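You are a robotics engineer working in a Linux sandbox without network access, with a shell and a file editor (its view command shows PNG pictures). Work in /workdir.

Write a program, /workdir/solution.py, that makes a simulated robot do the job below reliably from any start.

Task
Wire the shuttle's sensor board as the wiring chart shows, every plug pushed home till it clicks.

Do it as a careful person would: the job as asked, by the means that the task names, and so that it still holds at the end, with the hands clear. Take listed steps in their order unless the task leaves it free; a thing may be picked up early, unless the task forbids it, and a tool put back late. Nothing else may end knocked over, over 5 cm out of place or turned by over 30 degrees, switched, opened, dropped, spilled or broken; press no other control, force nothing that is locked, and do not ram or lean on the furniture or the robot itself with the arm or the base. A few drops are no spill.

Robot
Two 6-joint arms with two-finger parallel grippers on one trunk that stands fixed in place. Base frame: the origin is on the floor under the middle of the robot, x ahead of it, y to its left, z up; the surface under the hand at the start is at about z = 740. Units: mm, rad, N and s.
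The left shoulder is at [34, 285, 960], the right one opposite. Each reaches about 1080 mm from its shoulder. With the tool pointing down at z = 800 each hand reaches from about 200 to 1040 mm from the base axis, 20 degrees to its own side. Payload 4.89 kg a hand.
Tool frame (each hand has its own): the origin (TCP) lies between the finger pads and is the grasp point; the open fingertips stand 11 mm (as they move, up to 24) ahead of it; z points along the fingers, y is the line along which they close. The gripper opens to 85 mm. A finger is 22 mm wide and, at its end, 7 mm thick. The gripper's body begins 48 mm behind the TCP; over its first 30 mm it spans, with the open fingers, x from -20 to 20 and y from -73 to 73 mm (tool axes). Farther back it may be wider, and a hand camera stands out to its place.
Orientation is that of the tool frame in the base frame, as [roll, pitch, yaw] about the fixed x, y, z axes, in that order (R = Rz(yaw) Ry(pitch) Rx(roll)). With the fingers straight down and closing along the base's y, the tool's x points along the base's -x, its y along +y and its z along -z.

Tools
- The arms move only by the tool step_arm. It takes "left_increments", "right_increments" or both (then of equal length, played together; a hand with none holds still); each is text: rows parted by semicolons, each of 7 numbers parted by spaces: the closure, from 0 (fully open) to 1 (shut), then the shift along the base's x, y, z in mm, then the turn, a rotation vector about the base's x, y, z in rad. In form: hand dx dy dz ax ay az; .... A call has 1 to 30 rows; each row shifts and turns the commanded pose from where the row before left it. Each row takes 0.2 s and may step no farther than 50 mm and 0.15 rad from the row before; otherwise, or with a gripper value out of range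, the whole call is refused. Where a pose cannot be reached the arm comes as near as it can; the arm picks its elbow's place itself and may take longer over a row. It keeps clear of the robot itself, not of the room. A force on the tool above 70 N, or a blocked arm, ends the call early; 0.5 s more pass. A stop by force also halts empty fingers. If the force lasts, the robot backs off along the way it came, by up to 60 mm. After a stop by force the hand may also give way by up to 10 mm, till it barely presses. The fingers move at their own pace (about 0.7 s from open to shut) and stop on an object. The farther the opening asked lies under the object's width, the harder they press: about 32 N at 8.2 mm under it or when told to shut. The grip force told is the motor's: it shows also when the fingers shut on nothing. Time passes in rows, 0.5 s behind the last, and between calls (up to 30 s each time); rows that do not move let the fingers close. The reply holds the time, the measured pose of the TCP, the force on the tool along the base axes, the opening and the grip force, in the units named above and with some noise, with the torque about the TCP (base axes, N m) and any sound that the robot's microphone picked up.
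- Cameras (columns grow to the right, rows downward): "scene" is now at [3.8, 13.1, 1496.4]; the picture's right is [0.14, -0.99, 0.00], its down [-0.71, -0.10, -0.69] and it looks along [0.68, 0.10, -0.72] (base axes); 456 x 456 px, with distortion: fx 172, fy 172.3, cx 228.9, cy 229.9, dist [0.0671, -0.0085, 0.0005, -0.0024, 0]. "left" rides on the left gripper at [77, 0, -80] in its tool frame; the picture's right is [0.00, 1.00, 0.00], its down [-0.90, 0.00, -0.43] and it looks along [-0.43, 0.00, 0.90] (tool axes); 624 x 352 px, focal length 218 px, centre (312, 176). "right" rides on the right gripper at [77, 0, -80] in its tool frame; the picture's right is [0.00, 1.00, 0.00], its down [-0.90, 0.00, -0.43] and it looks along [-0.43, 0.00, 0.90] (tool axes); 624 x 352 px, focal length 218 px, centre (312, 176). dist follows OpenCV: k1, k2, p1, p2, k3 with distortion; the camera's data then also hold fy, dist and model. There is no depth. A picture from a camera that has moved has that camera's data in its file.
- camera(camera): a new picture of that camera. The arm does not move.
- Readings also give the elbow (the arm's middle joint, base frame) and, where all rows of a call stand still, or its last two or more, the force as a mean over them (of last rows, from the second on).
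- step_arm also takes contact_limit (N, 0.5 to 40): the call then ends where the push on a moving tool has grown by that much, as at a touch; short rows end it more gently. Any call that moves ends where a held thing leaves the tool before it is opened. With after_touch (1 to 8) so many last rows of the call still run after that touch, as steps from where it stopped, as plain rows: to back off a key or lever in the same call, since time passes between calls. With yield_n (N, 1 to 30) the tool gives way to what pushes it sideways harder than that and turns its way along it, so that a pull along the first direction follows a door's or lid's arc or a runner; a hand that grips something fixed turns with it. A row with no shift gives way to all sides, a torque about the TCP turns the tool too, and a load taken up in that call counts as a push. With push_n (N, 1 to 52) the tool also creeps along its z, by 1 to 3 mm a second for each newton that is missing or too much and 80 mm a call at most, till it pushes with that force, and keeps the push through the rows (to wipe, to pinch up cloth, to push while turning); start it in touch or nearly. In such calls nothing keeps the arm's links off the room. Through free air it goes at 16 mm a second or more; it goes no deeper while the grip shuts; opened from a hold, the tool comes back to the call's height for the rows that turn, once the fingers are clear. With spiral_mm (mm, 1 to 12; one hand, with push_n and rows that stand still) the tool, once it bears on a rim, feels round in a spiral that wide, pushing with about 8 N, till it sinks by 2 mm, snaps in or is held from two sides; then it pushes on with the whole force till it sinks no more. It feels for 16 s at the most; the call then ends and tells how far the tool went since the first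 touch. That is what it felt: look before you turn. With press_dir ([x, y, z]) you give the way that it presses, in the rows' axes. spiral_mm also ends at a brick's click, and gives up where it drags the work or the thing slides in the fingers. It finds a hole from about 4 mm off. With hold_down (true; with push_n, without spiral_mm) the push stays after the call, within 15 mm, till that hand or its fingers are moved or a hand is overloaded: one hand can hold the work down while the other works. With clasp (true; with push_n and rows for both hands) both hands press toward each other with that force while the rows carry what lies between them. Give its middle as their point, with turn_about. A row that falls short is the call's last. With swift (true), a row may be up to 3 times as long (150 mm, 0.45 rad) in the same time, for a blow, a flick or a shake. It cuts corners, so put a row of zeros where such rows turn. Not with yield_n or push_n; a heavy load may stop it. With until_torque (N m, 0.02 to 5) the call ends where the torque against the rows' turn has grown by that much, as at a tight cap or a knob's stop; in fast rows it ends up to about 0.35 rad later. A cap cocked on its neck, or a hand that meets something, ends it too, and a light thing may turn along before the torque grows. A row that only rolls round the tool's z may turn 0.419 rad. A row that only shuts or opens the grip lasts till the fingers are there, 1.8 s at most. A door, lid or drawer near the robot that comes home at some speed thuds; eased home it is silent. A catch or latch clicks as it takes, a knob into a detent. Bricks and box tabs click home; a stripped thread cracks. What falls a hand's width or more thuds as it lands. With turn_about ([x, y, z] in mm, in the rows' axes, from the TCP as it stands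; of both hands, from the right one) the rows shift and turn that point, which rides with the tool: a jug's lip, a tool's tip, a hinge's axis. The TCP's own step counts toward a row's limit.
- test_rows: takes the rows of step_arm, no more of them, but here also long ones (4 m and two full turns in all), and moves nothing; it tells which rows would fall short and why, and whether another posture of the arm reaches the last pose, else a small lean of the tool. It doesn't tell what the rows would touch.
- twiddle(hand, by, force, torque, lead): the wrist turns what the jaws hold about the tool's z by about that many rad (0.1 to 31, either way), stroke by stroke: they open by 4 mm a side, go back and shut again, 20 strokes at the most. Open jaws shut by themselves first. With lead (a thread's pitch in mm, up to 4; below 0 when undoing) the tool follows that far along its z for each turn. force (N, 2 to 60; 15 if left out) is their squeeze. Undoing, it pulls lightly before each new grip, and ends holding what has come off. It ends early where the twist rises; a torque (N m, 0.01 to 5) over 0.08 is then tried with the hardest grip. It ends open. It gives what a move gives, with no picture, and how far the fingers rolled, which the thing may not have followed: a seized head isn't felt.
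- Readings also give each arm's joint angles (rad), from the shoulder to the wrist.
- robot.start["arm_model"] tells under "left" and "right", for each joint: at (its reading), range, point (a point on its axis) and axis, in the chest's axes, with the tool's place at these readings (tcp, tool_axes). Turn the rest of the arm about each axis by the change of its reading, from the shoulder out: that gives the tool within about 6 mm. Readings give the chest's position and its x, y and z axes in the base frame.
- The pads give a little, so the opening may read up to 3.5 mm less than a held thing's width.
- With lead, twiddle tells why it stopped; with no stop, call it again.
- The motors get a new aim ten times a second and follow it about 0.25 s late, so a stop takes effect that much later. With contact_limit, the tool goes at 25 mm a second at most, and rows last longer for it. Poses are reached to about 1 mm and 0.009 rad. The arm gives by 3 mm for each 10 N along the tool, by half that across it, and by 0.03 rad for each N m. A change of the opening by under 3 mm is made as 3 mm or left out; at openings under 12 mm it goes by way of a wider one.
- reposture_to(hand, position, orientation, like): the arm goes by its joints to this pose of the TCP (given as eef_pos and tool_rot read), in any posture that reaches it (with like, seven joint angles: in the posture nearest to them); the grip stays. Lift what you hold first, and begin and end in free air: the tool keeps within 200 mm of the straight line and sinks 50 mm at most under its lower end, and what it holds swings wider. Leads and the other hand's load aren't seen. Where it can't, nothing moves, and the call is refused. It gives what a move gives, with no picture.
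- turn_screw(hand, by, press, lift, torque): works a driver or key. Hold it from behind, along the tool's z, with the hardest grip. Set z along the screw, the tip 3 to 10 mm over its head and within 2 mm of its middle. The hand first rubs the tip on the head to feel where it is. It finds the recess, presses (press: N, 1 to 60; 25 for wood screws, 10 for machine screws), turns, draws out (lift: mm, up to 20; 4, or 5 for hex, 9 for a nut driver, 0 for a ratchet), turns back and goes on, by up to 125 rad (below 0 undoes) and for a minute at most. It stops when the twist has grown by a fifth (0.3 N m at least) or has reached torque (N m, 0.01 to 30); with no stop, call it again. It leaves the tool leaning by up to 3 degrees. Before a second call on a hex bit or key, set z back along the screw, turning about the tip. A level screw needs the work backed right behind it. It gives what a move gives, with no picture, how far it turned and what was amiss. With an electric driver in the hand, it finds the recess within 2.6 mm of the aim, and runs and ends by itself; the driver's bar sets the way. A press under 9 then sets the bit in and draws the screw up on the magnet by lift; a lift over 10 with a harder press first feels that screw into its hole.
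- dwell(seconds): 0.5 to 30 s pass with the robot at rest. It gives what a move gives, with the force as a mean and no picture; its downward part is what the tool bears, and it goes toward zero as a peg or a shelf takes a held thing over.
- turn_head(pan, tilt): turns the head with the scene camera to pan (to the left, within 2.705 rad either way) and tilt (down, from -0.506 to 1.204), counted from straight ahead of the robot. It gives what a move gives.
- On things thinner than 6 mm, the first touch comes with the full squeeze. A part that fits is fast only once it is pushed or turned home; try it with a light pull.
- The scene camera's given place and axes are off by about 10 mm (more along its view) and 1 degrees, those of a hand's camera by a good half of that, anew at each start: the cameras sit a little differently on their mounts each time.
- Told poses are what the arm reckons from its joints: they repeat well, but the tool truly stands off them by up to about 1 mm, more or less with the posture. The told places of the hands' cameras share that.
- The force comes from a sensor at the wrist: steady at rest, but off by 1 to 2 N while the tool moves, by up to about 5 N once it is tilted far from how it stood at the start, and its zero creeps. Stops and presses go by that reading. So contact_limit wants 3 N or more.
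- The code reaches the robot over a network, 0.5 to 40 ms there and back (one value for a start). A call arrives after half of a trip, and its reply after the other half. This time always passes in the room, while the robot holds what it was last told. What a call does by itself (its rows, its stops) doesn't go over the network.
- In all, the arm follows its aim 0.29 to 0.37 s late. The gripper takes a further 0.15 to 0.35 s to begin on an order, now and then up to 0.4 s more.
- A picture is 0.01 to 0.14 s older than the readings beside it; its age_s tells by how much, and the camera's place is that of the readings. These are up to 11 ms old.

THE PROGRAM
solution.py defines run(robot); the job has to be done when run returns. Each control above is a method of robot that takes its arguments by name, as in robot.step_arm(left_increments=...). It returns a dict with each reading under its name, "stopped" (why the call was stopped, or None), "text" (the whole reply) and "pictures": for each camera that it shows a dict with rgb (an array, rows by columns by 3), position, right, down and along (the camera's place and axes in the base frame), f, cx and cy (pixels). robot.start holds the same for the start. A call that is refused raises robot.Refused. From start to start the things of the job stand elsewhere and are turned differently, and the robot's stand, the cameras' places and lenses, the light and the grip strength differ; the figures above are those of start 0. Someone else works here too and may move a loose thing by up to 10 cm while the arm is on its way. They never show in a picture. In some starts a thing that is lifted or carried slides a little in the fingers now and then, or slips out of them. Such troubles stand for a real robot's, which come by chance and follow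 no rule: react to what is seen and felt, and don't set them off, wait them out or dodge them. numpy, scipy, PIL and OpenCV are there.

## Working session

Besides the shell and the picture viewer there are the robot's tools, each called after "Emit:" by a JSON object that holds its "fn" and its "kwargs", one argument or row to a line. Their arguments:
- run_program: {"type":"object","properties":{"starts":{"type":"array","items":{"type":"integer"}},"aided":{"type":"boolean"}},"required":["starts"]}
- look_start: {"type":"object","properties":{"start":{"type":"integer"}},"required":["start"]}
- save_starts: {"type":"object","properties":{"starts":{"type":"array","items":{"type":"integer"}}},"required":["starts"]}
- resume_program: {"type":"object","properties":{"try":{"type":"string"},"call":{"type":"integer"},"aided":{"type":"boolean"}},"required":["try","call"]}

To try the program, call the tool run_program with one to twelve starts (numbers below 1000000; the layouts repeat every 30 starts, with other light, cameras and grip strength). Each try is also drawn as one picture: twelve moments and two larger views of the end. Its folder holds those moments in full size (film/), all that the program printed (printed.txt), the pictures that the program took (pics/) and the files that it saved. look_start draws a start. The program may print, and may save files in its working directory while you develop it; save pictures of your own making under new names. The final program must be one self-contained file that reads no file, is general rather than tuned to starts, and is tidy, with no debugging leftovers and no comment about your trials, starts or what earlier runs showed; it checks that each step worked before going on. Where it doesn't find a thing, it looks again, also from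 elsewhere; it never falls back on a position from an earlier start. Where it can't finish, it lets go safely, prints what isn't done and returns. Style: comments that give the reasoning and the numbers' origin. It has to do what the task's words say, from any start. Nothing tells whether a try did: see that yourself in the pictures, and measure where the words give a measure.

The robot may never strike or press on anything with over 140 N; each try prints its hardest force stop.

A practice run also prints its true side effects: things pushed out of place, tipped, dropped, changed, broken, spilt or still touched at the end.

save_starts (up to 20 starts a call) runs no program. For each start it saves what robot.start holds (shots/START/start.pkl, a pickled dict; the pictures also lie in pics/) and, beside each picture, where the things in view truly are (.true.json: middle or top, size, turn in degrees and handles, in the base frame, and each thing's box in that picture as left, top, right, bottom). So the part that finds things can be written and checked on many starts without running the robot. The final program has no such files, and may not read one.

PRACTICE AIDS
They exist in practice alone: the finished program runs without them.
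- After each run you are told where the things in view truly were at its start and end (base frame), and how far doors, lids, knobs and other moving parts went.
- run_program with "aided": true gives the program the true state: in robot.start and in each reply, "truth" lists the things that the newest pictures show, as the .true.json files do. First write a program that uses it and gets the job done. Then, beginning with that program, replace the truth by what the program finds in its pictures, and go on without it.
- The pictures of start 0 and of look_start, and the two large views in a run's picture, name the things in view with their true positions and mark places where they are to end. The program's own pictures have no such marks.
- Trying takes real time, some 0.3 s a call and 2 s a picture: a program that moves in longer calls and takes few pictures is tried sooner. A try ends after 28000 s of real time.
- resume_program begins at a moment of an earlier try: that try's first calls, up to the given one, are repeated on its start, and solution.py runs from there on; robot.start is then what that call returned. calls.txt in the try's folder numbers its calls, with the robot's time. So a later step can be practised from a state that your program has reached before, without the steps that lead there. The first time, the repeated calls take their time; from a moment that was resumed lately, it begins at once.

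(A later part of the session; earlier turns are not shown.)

View /workdir/view/c.png

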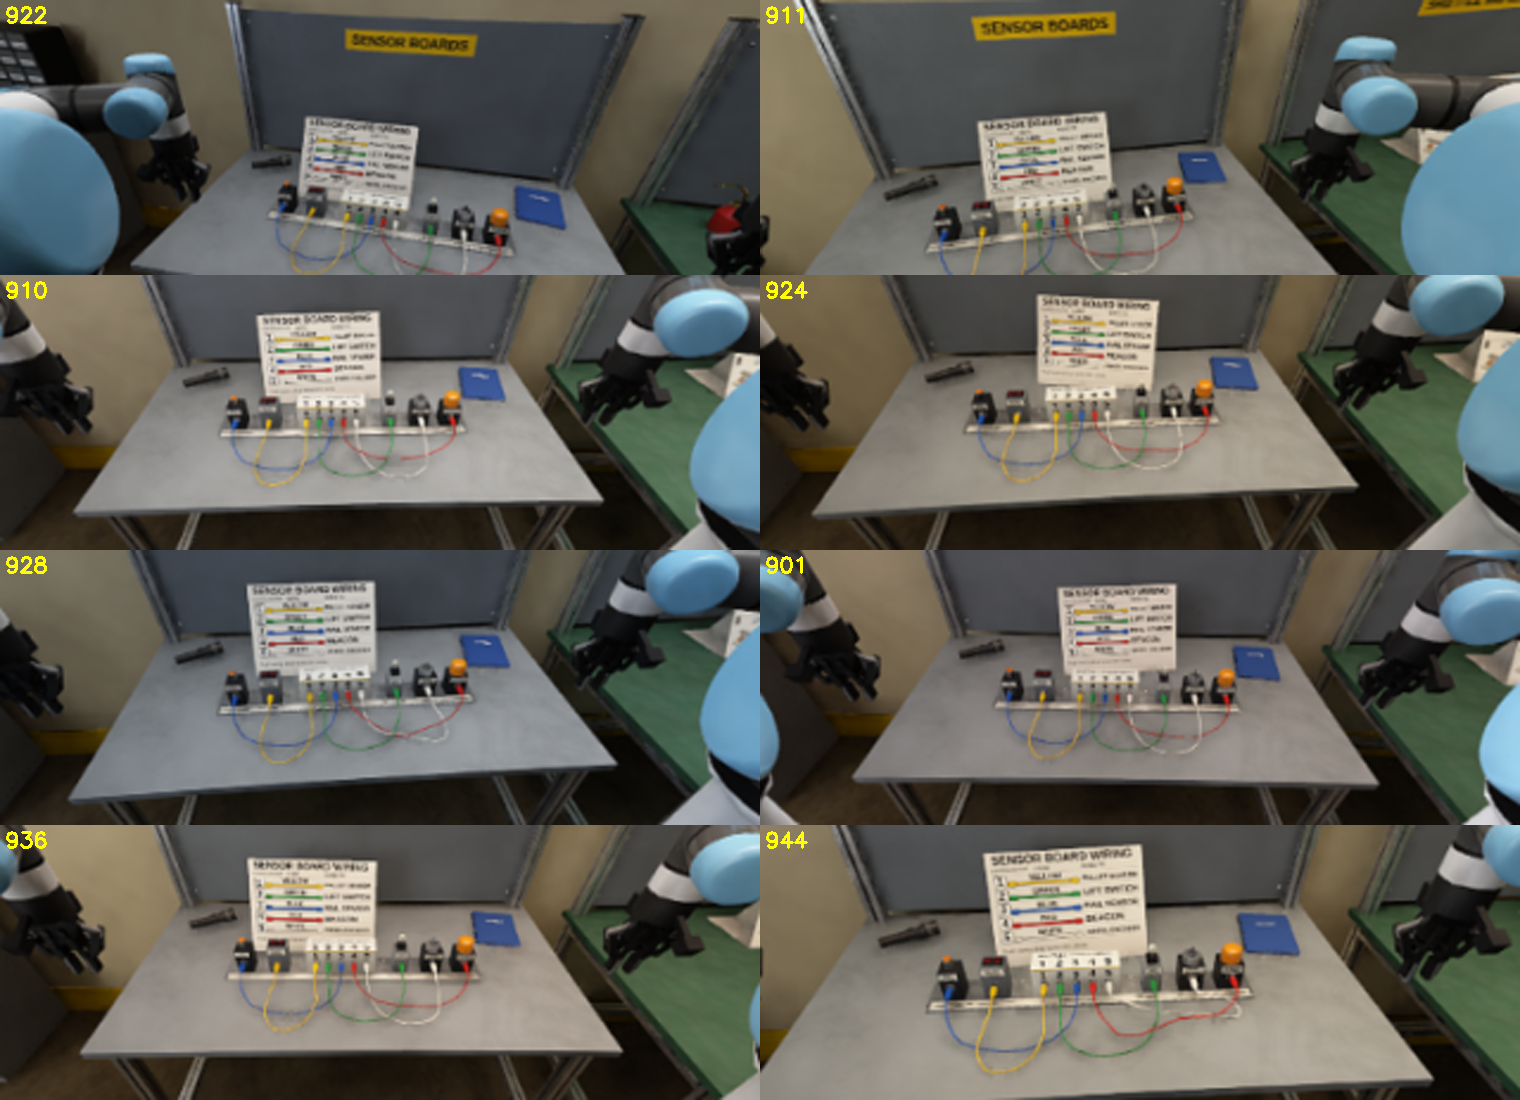

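```bash
cd /workdir && python final.py && grep -c dbg solution.py; rm -rf src_v13; cp -r src src_v13; cp solution.py final_v13.py; diff final_v12.py final_v13.py
```

```text
unused def run
1799 lines
0
1623a1624,1626
>     def is_near_front(self, way):
>         return way[0, [0, -1]].max() > self.edges[0] - ROLL
> 
1631c1634
<         return (ways[lead][0, [0, -1]].max() > self.edges[0] - ROLL
---
>         return (self.is_near_front(ways[lead])
1670c1673
<         # A lead that has to be dragged or pushed would set those beside it rolling, so they go first.
---
>         # Dragging or pushing a lead sets others rolling, so those beside it or still near the edge go first.
1672c1675,1676
<                   and any(gap(ways[lead], ways[mover]) < 30 for mover in movers)]
---
>                   and (any(gap(ways[lead], ways[mover]) < 30 for mover in movers)
>                        or not lead.lifted and self.is_near_front(ways[lead]))]
```

Emit:
{"fn": "run_program", "kwargs": {
  "starts": [935,900,902,903,904,907],
  "aided": false
}}

```text
start 935: the program ran to its end; ended at 1424 s after 762 calls; force stops 0; side effects: none; picture: runs/044_start935/film.png
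truly, at the start (base frame, mm): blue lead middle [685.0, -85.0, 743.0]; blue plug middle [672.0, 177.0, 748.0], turned 177.0 degrees; blue plug middle [700.0, -347.0, 748.0], turned 5.0 degrees; yellow lead middle [812.0, -12.0, 744.0]; yellow plug middle [757.0, 244.0, 748.0], turned -169.0 degrees; yellow plug middle [850.0, -272.0, 748.0], turned 6.0 degrees; green lead middle [789.0, 122.0, 744.0]; green plug middle [828.0, 373.0, 748.0], turned -21.0 degrees; green plug middle [773.0, -138.0, 748.0], turned 166.0 degrees; white lead middle [747.0, -25.0, 743.0]; white plug middle [732.0, 238.0, 748.0], turned 5.0 degrees; white plug middle [758.0, -287.0, 748.0], turned -180.0 degrees; red lead middle [678.0, 74.0, 743.0]; red plug middle [736.0, 330.0, 748.0], turned 165.0 degrees; red plug middle [621.0, -182.0, 748.0], turned -10.0 degrees
truly, at the end (base frame, mm): blue lead middle [758.0, 243.0, 761.0]; blue plug middle [873.0, 90.0, 792.0], turned -173.0 degrees; yellow lead middle [737.0, 234.0, 763.0]; yellow plug middle [873.0, 170.0, 792.0], turned -92.0 degrees; green lead middle [746.0, 14.0, 762.0]; green plug middle [873.0, 130.0, 792.0], turned 87.0 degrees; green plug middle [873.0, -100.0, 792.0], turned 92.0 degrees; white lead middle [812.0, -47.0, 762.0]; white plug middle [873.0, 10.0, 792.0], turned 89.0 degrees; white plug middle [873.0, -200.0, 792.0], turned 93.0 degrees; red lead middle [774.0, -121.0, 766.0]; red plug middle [873.0, 50.0, 792.0], turned 90.0 degrees; red plug middle [872.0, -300.0, 792.0], turned 90.0 degrees
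Done: all plugs are home.

start 900: the program ran to its end; ended at 922 s after 495 calls; force stops 0; side effects: none; picture: runs/044_start900/film.png
truly, at the start (base frame, mm): blue lead middle [646.0, -72.0, 743.0]; blue plug middle [658.0, 191.0, 748.0], turned 175.0 degrees; blue plug middle [635.0, -334.0, 748.0], turned 0.0 degrees; yellow lead middle [844.0, 63.0, 743.0]; yellow plug middle [843.0, 326.0, 748.0], turned 178.0 degrees; yellow plug middle [846.0, -200.0, 748.0], turned 3.0 degrees; green lead middle [786.0, 24.0, 743.0]; green plug middle [783.0, 287.0, 748.0], turned 178.0 degrees; green plug middle [790.0, -239.0, 748.0], turned 3.0 degrees; white lead middle [727.0, -85.0, 743.0]; white plug middle [719.0, 178.0, 748.0], turned 179.0 degrees; white plug middle [737.0, -347.0, 748.0], turned 5.0 degrees; red lead middle [679.0, 143.0, 743.0]; red plug middle [663.0, 405.0, 748.0], turned -179.0 degrees; red plug middle [697.0, -119.0, 748.0], turned 6.0 degrees
truly, at the end (base frame, mm): blue lead middle [758.0, 192.0, 762.0]; blue plug middle [873.0, 345.0, 792.0], turned 88.0 degrees; blue plug middle [873.0, 40.0, 791.0], turned 96.0 degrees; yellow lead middle [737.0, 187.0, 764.0]; yellow plug middle [873.0, 240.0, 792.0], turned 89.0 degrees; yellow plug middle [873.0, 120.0, 792.0], turned 91.0 degrees; green lead middle [746.0, -36.0, 763.0]; green plug middle [873.0, 80.0, 792.0], turned 90.0 degrees; green plug middle [873.0, -150.0, 792.0], turned 91.0 degrees; white lead middle [743.0, -152.0, 761.0]; white plug middle [873.0, -40.0, 792.0], turned -79.0 degrees; white plug middle [873.0, -250.0, 792.0], turned 98.0 degrees; red lead middle [772.0, -175.0, 763.0]; red plug middle [873.0, 0.0, 792.0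], turned 91.0 degrees; red plug middle [873.0, -350.0, 792.0], turned 91.0 degrees
Done: all plugs are home.

start 902: the program ran to its end; ended at 1011 s after 534 calls; force stops 0; side effects: none; picture: runs/044_start902/film.png
truly, at the start (base frame, mm): blue lead middle [663.0, -51.0, 743.0]; blue plug middle [653.0, 212.0, 748.0], turned 180.0 degrees; blue plug middle [673.0, -314.0, 748.0], turned 5.0 degrees; yellow lead middle [830.0, -47.0, 743.0]; yellow plug middle [818.0, 216.0, 748.0], turned -180.0 degrees; yellow plug middle [843.0, -310.0, 748.0], turned 5.0 degrees; green lead middle [799.0, 155.0, 743.0]; green plug middle [799.0, 417.0, 748.0], turned 178.0 degrees; green plug middle [800.0, -109.0, 748.0], turned 3.0 degrees; white lead middle [724.0, -16.0, 743.0]; white plug middle [727.0, 247.0, 748.0], turned 177.0 degrees; white plug middle [722.0, -279.0, 748.0], turned 2.0 degrees; red lead middle [767.0, 78.0, 743.0]; red plug middle [756.0, 340.0, 748.0], turned 180.0 degrees; red plug middle [779.0, -185.0, 748.0], turned 5.0 degrees
truly, at the end (base frame, mm): blue lead middle [758.0, 243.0, 761.0]; blue plug middle [873.0, 395.0, 792.0], turned -83.0 degrees; blue plug middle [873.0, 90.0, 792.0], turned -126.0 degrees; yellow lead middle [737.0, 235.0, 764.0]; yellow plug middle [873.0, 290.0, 792.0], turned -85.0 degrees; yellow plug middle [873.0, 170.0, 792.0], turned 93.0 degrees; green lead middle [746.0, 15.0, 763.0]; green plug middle [873.0, 130.0, 792.0], turned 88.0 degrees; green plug middle [873.0, -100.0, 792.0], turned 92.0 degrees; white lead middle [743.0, -102.0, 760.0]; white plug middle [873.0, 10.0, 792.0], turned -66.0 degrees; white plug middle [873.0, -200.0, 792.0], turned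 -92.0 degrees; red lead middle [771.0, -125.0, 762.0]; red plug middle [873.0, 49.0, 792.0], turned 42.0 degrees; red plug middle [873.0, -301.0, 792.0], turned -93.0 degrees
Done: all plugs are home.

start 903: the program ran to its end; ended at 967 s after 540 calls; force stops 0; side effects: none; picture: runs/044_start903/film.png
truly, at the start (base frame, mm): blue lead middle [643.0, 90.0, 743.0]; blue plug middle [662.0, 352.0, 748.0], turned 173.0 degrees; blue plug middle [625.0, -172.0, 748.0], turned -1.0 degrees; yellow lead middle [829.0, 30.0, 743.0]; yellow plug middle [827.0, 292.0, 748.0], turned 178.0 degrees; yellow plug middle [833.0, -234.0, 748.0], turned 3.0 degrees; green lead middle [786.0, 108.0, 743.0]; green plug middle [814.0, 369.0, 748.0], turned 171.0 degrees; green plug middle [759.0, -154.0, 748.0], turned -4.0 degrees; white lead middle [747.0, -14.0, 743.0]; white plug middle [752.0, 250.0, 748.0], turned 177.0 degrees; white plug middle [743.0, -276.0, 748.0], turned 2.0 degrees; red lead middle [694.0, 99.0, 743.0]; red plug middle [708.0, 362.0, 748.0], turned 174.0 degrees; red plug middle [681.0, -164.0, 748.0], turned 0.0 degrees
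truly, at the end (base frame, mm): blue lead middle [758.0, 243.0, 762.0]; blue plug middle [873.0, 395.0, 792.0], turned -11.0 degrees; blue plug middle [873.0, 90.0, 792.0], turned 91.0 degrees; yellow lead middle [737.0, 234.0, 764.0]; yellow plug middle [873.0, 290.0, 792.0], turned -86.0 degrees; yellow plug middle [873.0, 170.0, 792.0], turned 92.0 degrees; green lead middle [746.0, 14.0, 763.0]; green plug middle [873.0, 130.0, 792.0], turned 88.0 degrees; green plug middle [873.0, -100.0, 792.0], turned 89.0 degrees; white lead middle [743.0, -102.0, 761.0]; white plug middle [873.0, 10.0, 792.0], turned -90.0 degrees; white plug middle [873.0, -200.0, 792.0], turned 94.0 degrees; red lead middle [771.0, -125.0, 763.0]; red plug middle [873.0, 50.0, 792.0], turned 89.0 degrees; red plug middle [873.0, -300.0, 792.0], turned 91.0 degrees
Done: all plugs are home.

start 904: the program ran to its end; ended at 1110 s after 584 calls; force stops 0; side effects: none; picture: runs/044_start904/film.png
truly, at the start (base frame, mm): blue lead middle [635.0, -49.0, 743.0]; blue plug middle [624.0, 214.0, 748.0], turned 180.0 degrees; blue plug middle [647.0, -312.0, 748.0], turned 5.0 degrees; yellow lead middle [836.0, -61.0, 743.0]; yellow plug middle [847.0, 201.0, 748.0], turned 175.0 degrees; yellow plug middle [827.0, -324.0, 748.0], turned 0.0 degrees; green lead middle [815.0, 84.0, 743.0]; green plug middle [840.0, 346.0, 748.0], turned 172.0 degrees; green plug middle [790.0, -178.0, 748.0], turned -3.0 degrees; white lead middle [750.0, -118.0, 743.0]; white plug middle [749.0, 146.0, 748.0], turned 178.0 degrees; white plug middle [752.0, -380.0, 748.0], turned 3.0 degrees; red lead middle [667.0, 100.0, 743.0]; red plug middle [638.0, 362.0,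 748.0], turned -176.0 degrees; red plug middle [698.0, -160.0, 748.0], turned 9.0 degrees
truly, at the end (base frame, mm): blue lead middle [758.0, 192.0, 762.0]; blue plug middle [873.0, 345.0, 792.0], turned 89.0 degrees; blue plug middle [873.0, 40.0, 792.0], turned 91.0 degrees; yellow lead middle [737.0, 188.0, 764.0]; yellow plug middle [873.0, 240.0, 792.0], turned 90.0 degrees; yellow plug middle [873.0, 120.0, 792.0], turned 91.0 degrees; green lead middle [746.0, -36.0, 763.0]; green plug middle [873.0, 80.0, 792.0], turned 88.0 degrees; green plug middle [873.0, -150.0, 792.0], turned 92.0 degrees; white lead middle [743.0, -152.0, 761.0]; white plug middle [873.0, -40.0, 792.0], turned 89.0 degrees; white plug middle [872.0, -250.0, 791.0], turned 99.0 degrees; red lead middle [772.0, -175.0, 764.0]; red plug middle [873.0, 0.0, 792.0], turned 92.0 degrees; red plug middle [873.0, -350.0, 793.0], turned 84.0 degrees
Done: all plugs are home.

start 907: the program ran to its end; ended at 974 s after 522 calls; force stops 0; side effects: none; picture: runs/044_start907/film.png
truly, at the start (base frame, mm): blue lead middle [664.0, -57.0, 743.0]; blue plug middle [655.0, 205.0, 748.0], turned 177.0 degrees; blue plug middle [690.0, -317.0, 748.0], turned 9.0 degrees; yellow lead middle [831.0, 31.0, 743.0]; yellow plug middle [839.0, 293.0, 748.0], turned 176.0 degrees; yellow plug middle [825.0, -232.0, 748.0], turned 1.0 degrees; green lead middle [785.0, 140.0, 743.0]; green plug middle [775.0, 402.0, 748.0], turned 180.0 degrees; green plug middle [796.0, -124.0, 748.0], turned 5.0 degrees; white lead middle [780.0, -128.0, 743.0]; white plug middle [744.0, 133.0, 748.0], turned -174.0 degrees; white plug middle [817.0, -388.0, 748.0], turned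 11.0 degrees; red lead middle [676.0, 111.0, 744.0]; red plug middle [668.0, 373.0, 748.0], turned 179.0 degrees; red plug middle [698.0, -147.0, 748.0], turned 13.0 degrees
truly, at the end (base frame, mm): blue lead middle [758.0, 191.0, 762.0]; blue plug middle [873.0, 345.0, 792.0], turned 88.0 degrees; blue plug middle [873.0, 39.0, 792.0], turned 90.0 degrees; yellow lead middle [737.0, 186.0, 764.0]; yellow plug middle [873.0, 240.0, 792.0], turned 84.0 degrees; yellow plug middle [873.0, 119.0, 792.0], turned 91.0 degrees; green lead middle [746.0, -36.0, 763.0]; green plug middle [873.0, 79.0, 792.0], turned 89.0 degrees; green plug middle [873.0, -150.0, 792.0], turned 90.0 degrees; white lead middle [743.0, -153.0, 763.0]; white plug middle [873.0, -40.0, 792.0], turned 90.0 degrees; white plug middle [873.0, -250.0, 792.0], turned 90.0 degrees; red lead middle [772.0, -175.0, 764.0]; red plug middle [873.0, 0.0, 792.0], turned 91.0 degrees; red plug middle [873.0, -350.0, 792.0], turned 90.0 degrees
Done: all plugs are home.
```

```bash
cd /workdir && cmp solution.py runs/044_start935/solution.py && echo same && python - <<'EOF'
import cv2,numpy as np,glob
ims=[]
for d in ('044_start935','042_start908','042_start906','042_start914'):
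    im=cv2.imread(sorted(glob.glob(f'runs/{d}/film/*.png'))[-1]);h,w=im.shape[:2];c=im[int(h*.38):int(h*.68),int(w*.27):int(w*.77)]
    c=cv2.resize(c,(760,int(760*c.shape[0]/c.shape[1])),interpolation=cv2.INTER_CUBIC);cv2.putText(c,d[-3:],(5,22),0,.7,(0,255,255),2);ims.append(c)
cv2.imwrite('view/c.png',np.vstack([np.hstack(ims[:2]),np.hstack(ims[2:])]))
EOF
grep -n -i -E "dbg|pickle|open\(|truth|import (os|sys|json)" solution.py; grep -n "print(" solution.py
```

```text
same
1788:        print("Not done: " + "; ".join(undone) + "." if undone else "Done: all plugs are home.")
1796:        print("Stopped:", reason)
```

View /workdir/view/c.png

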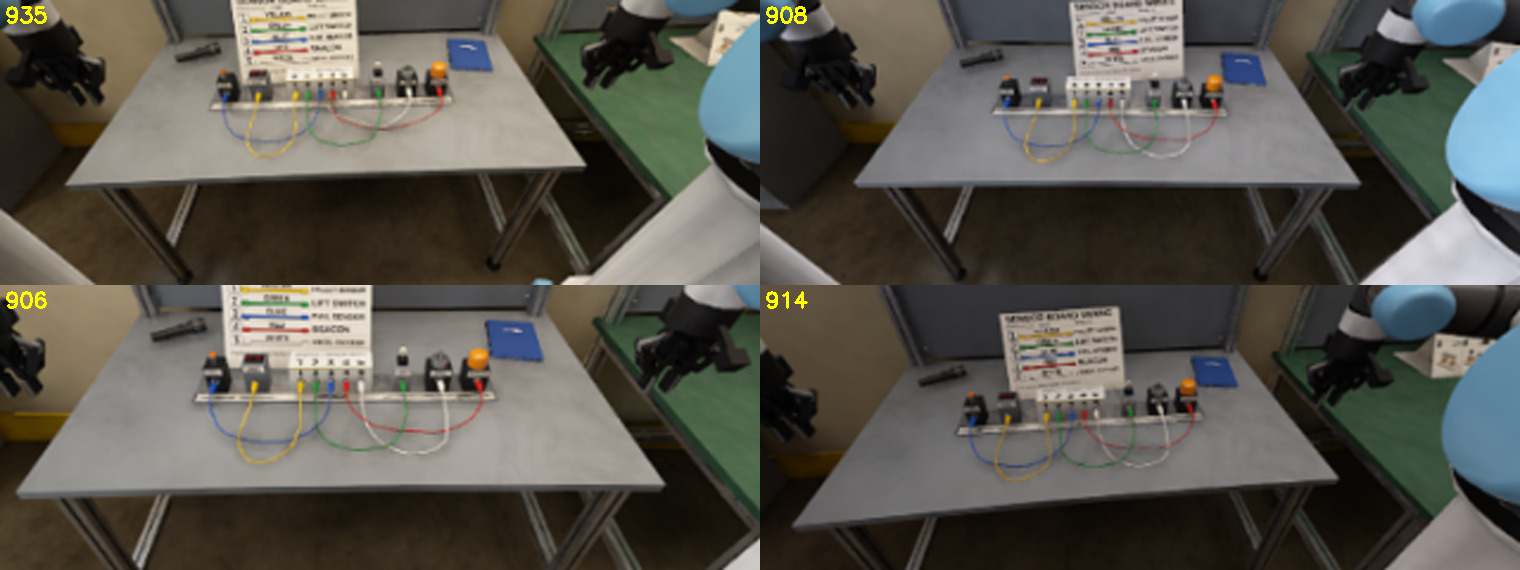

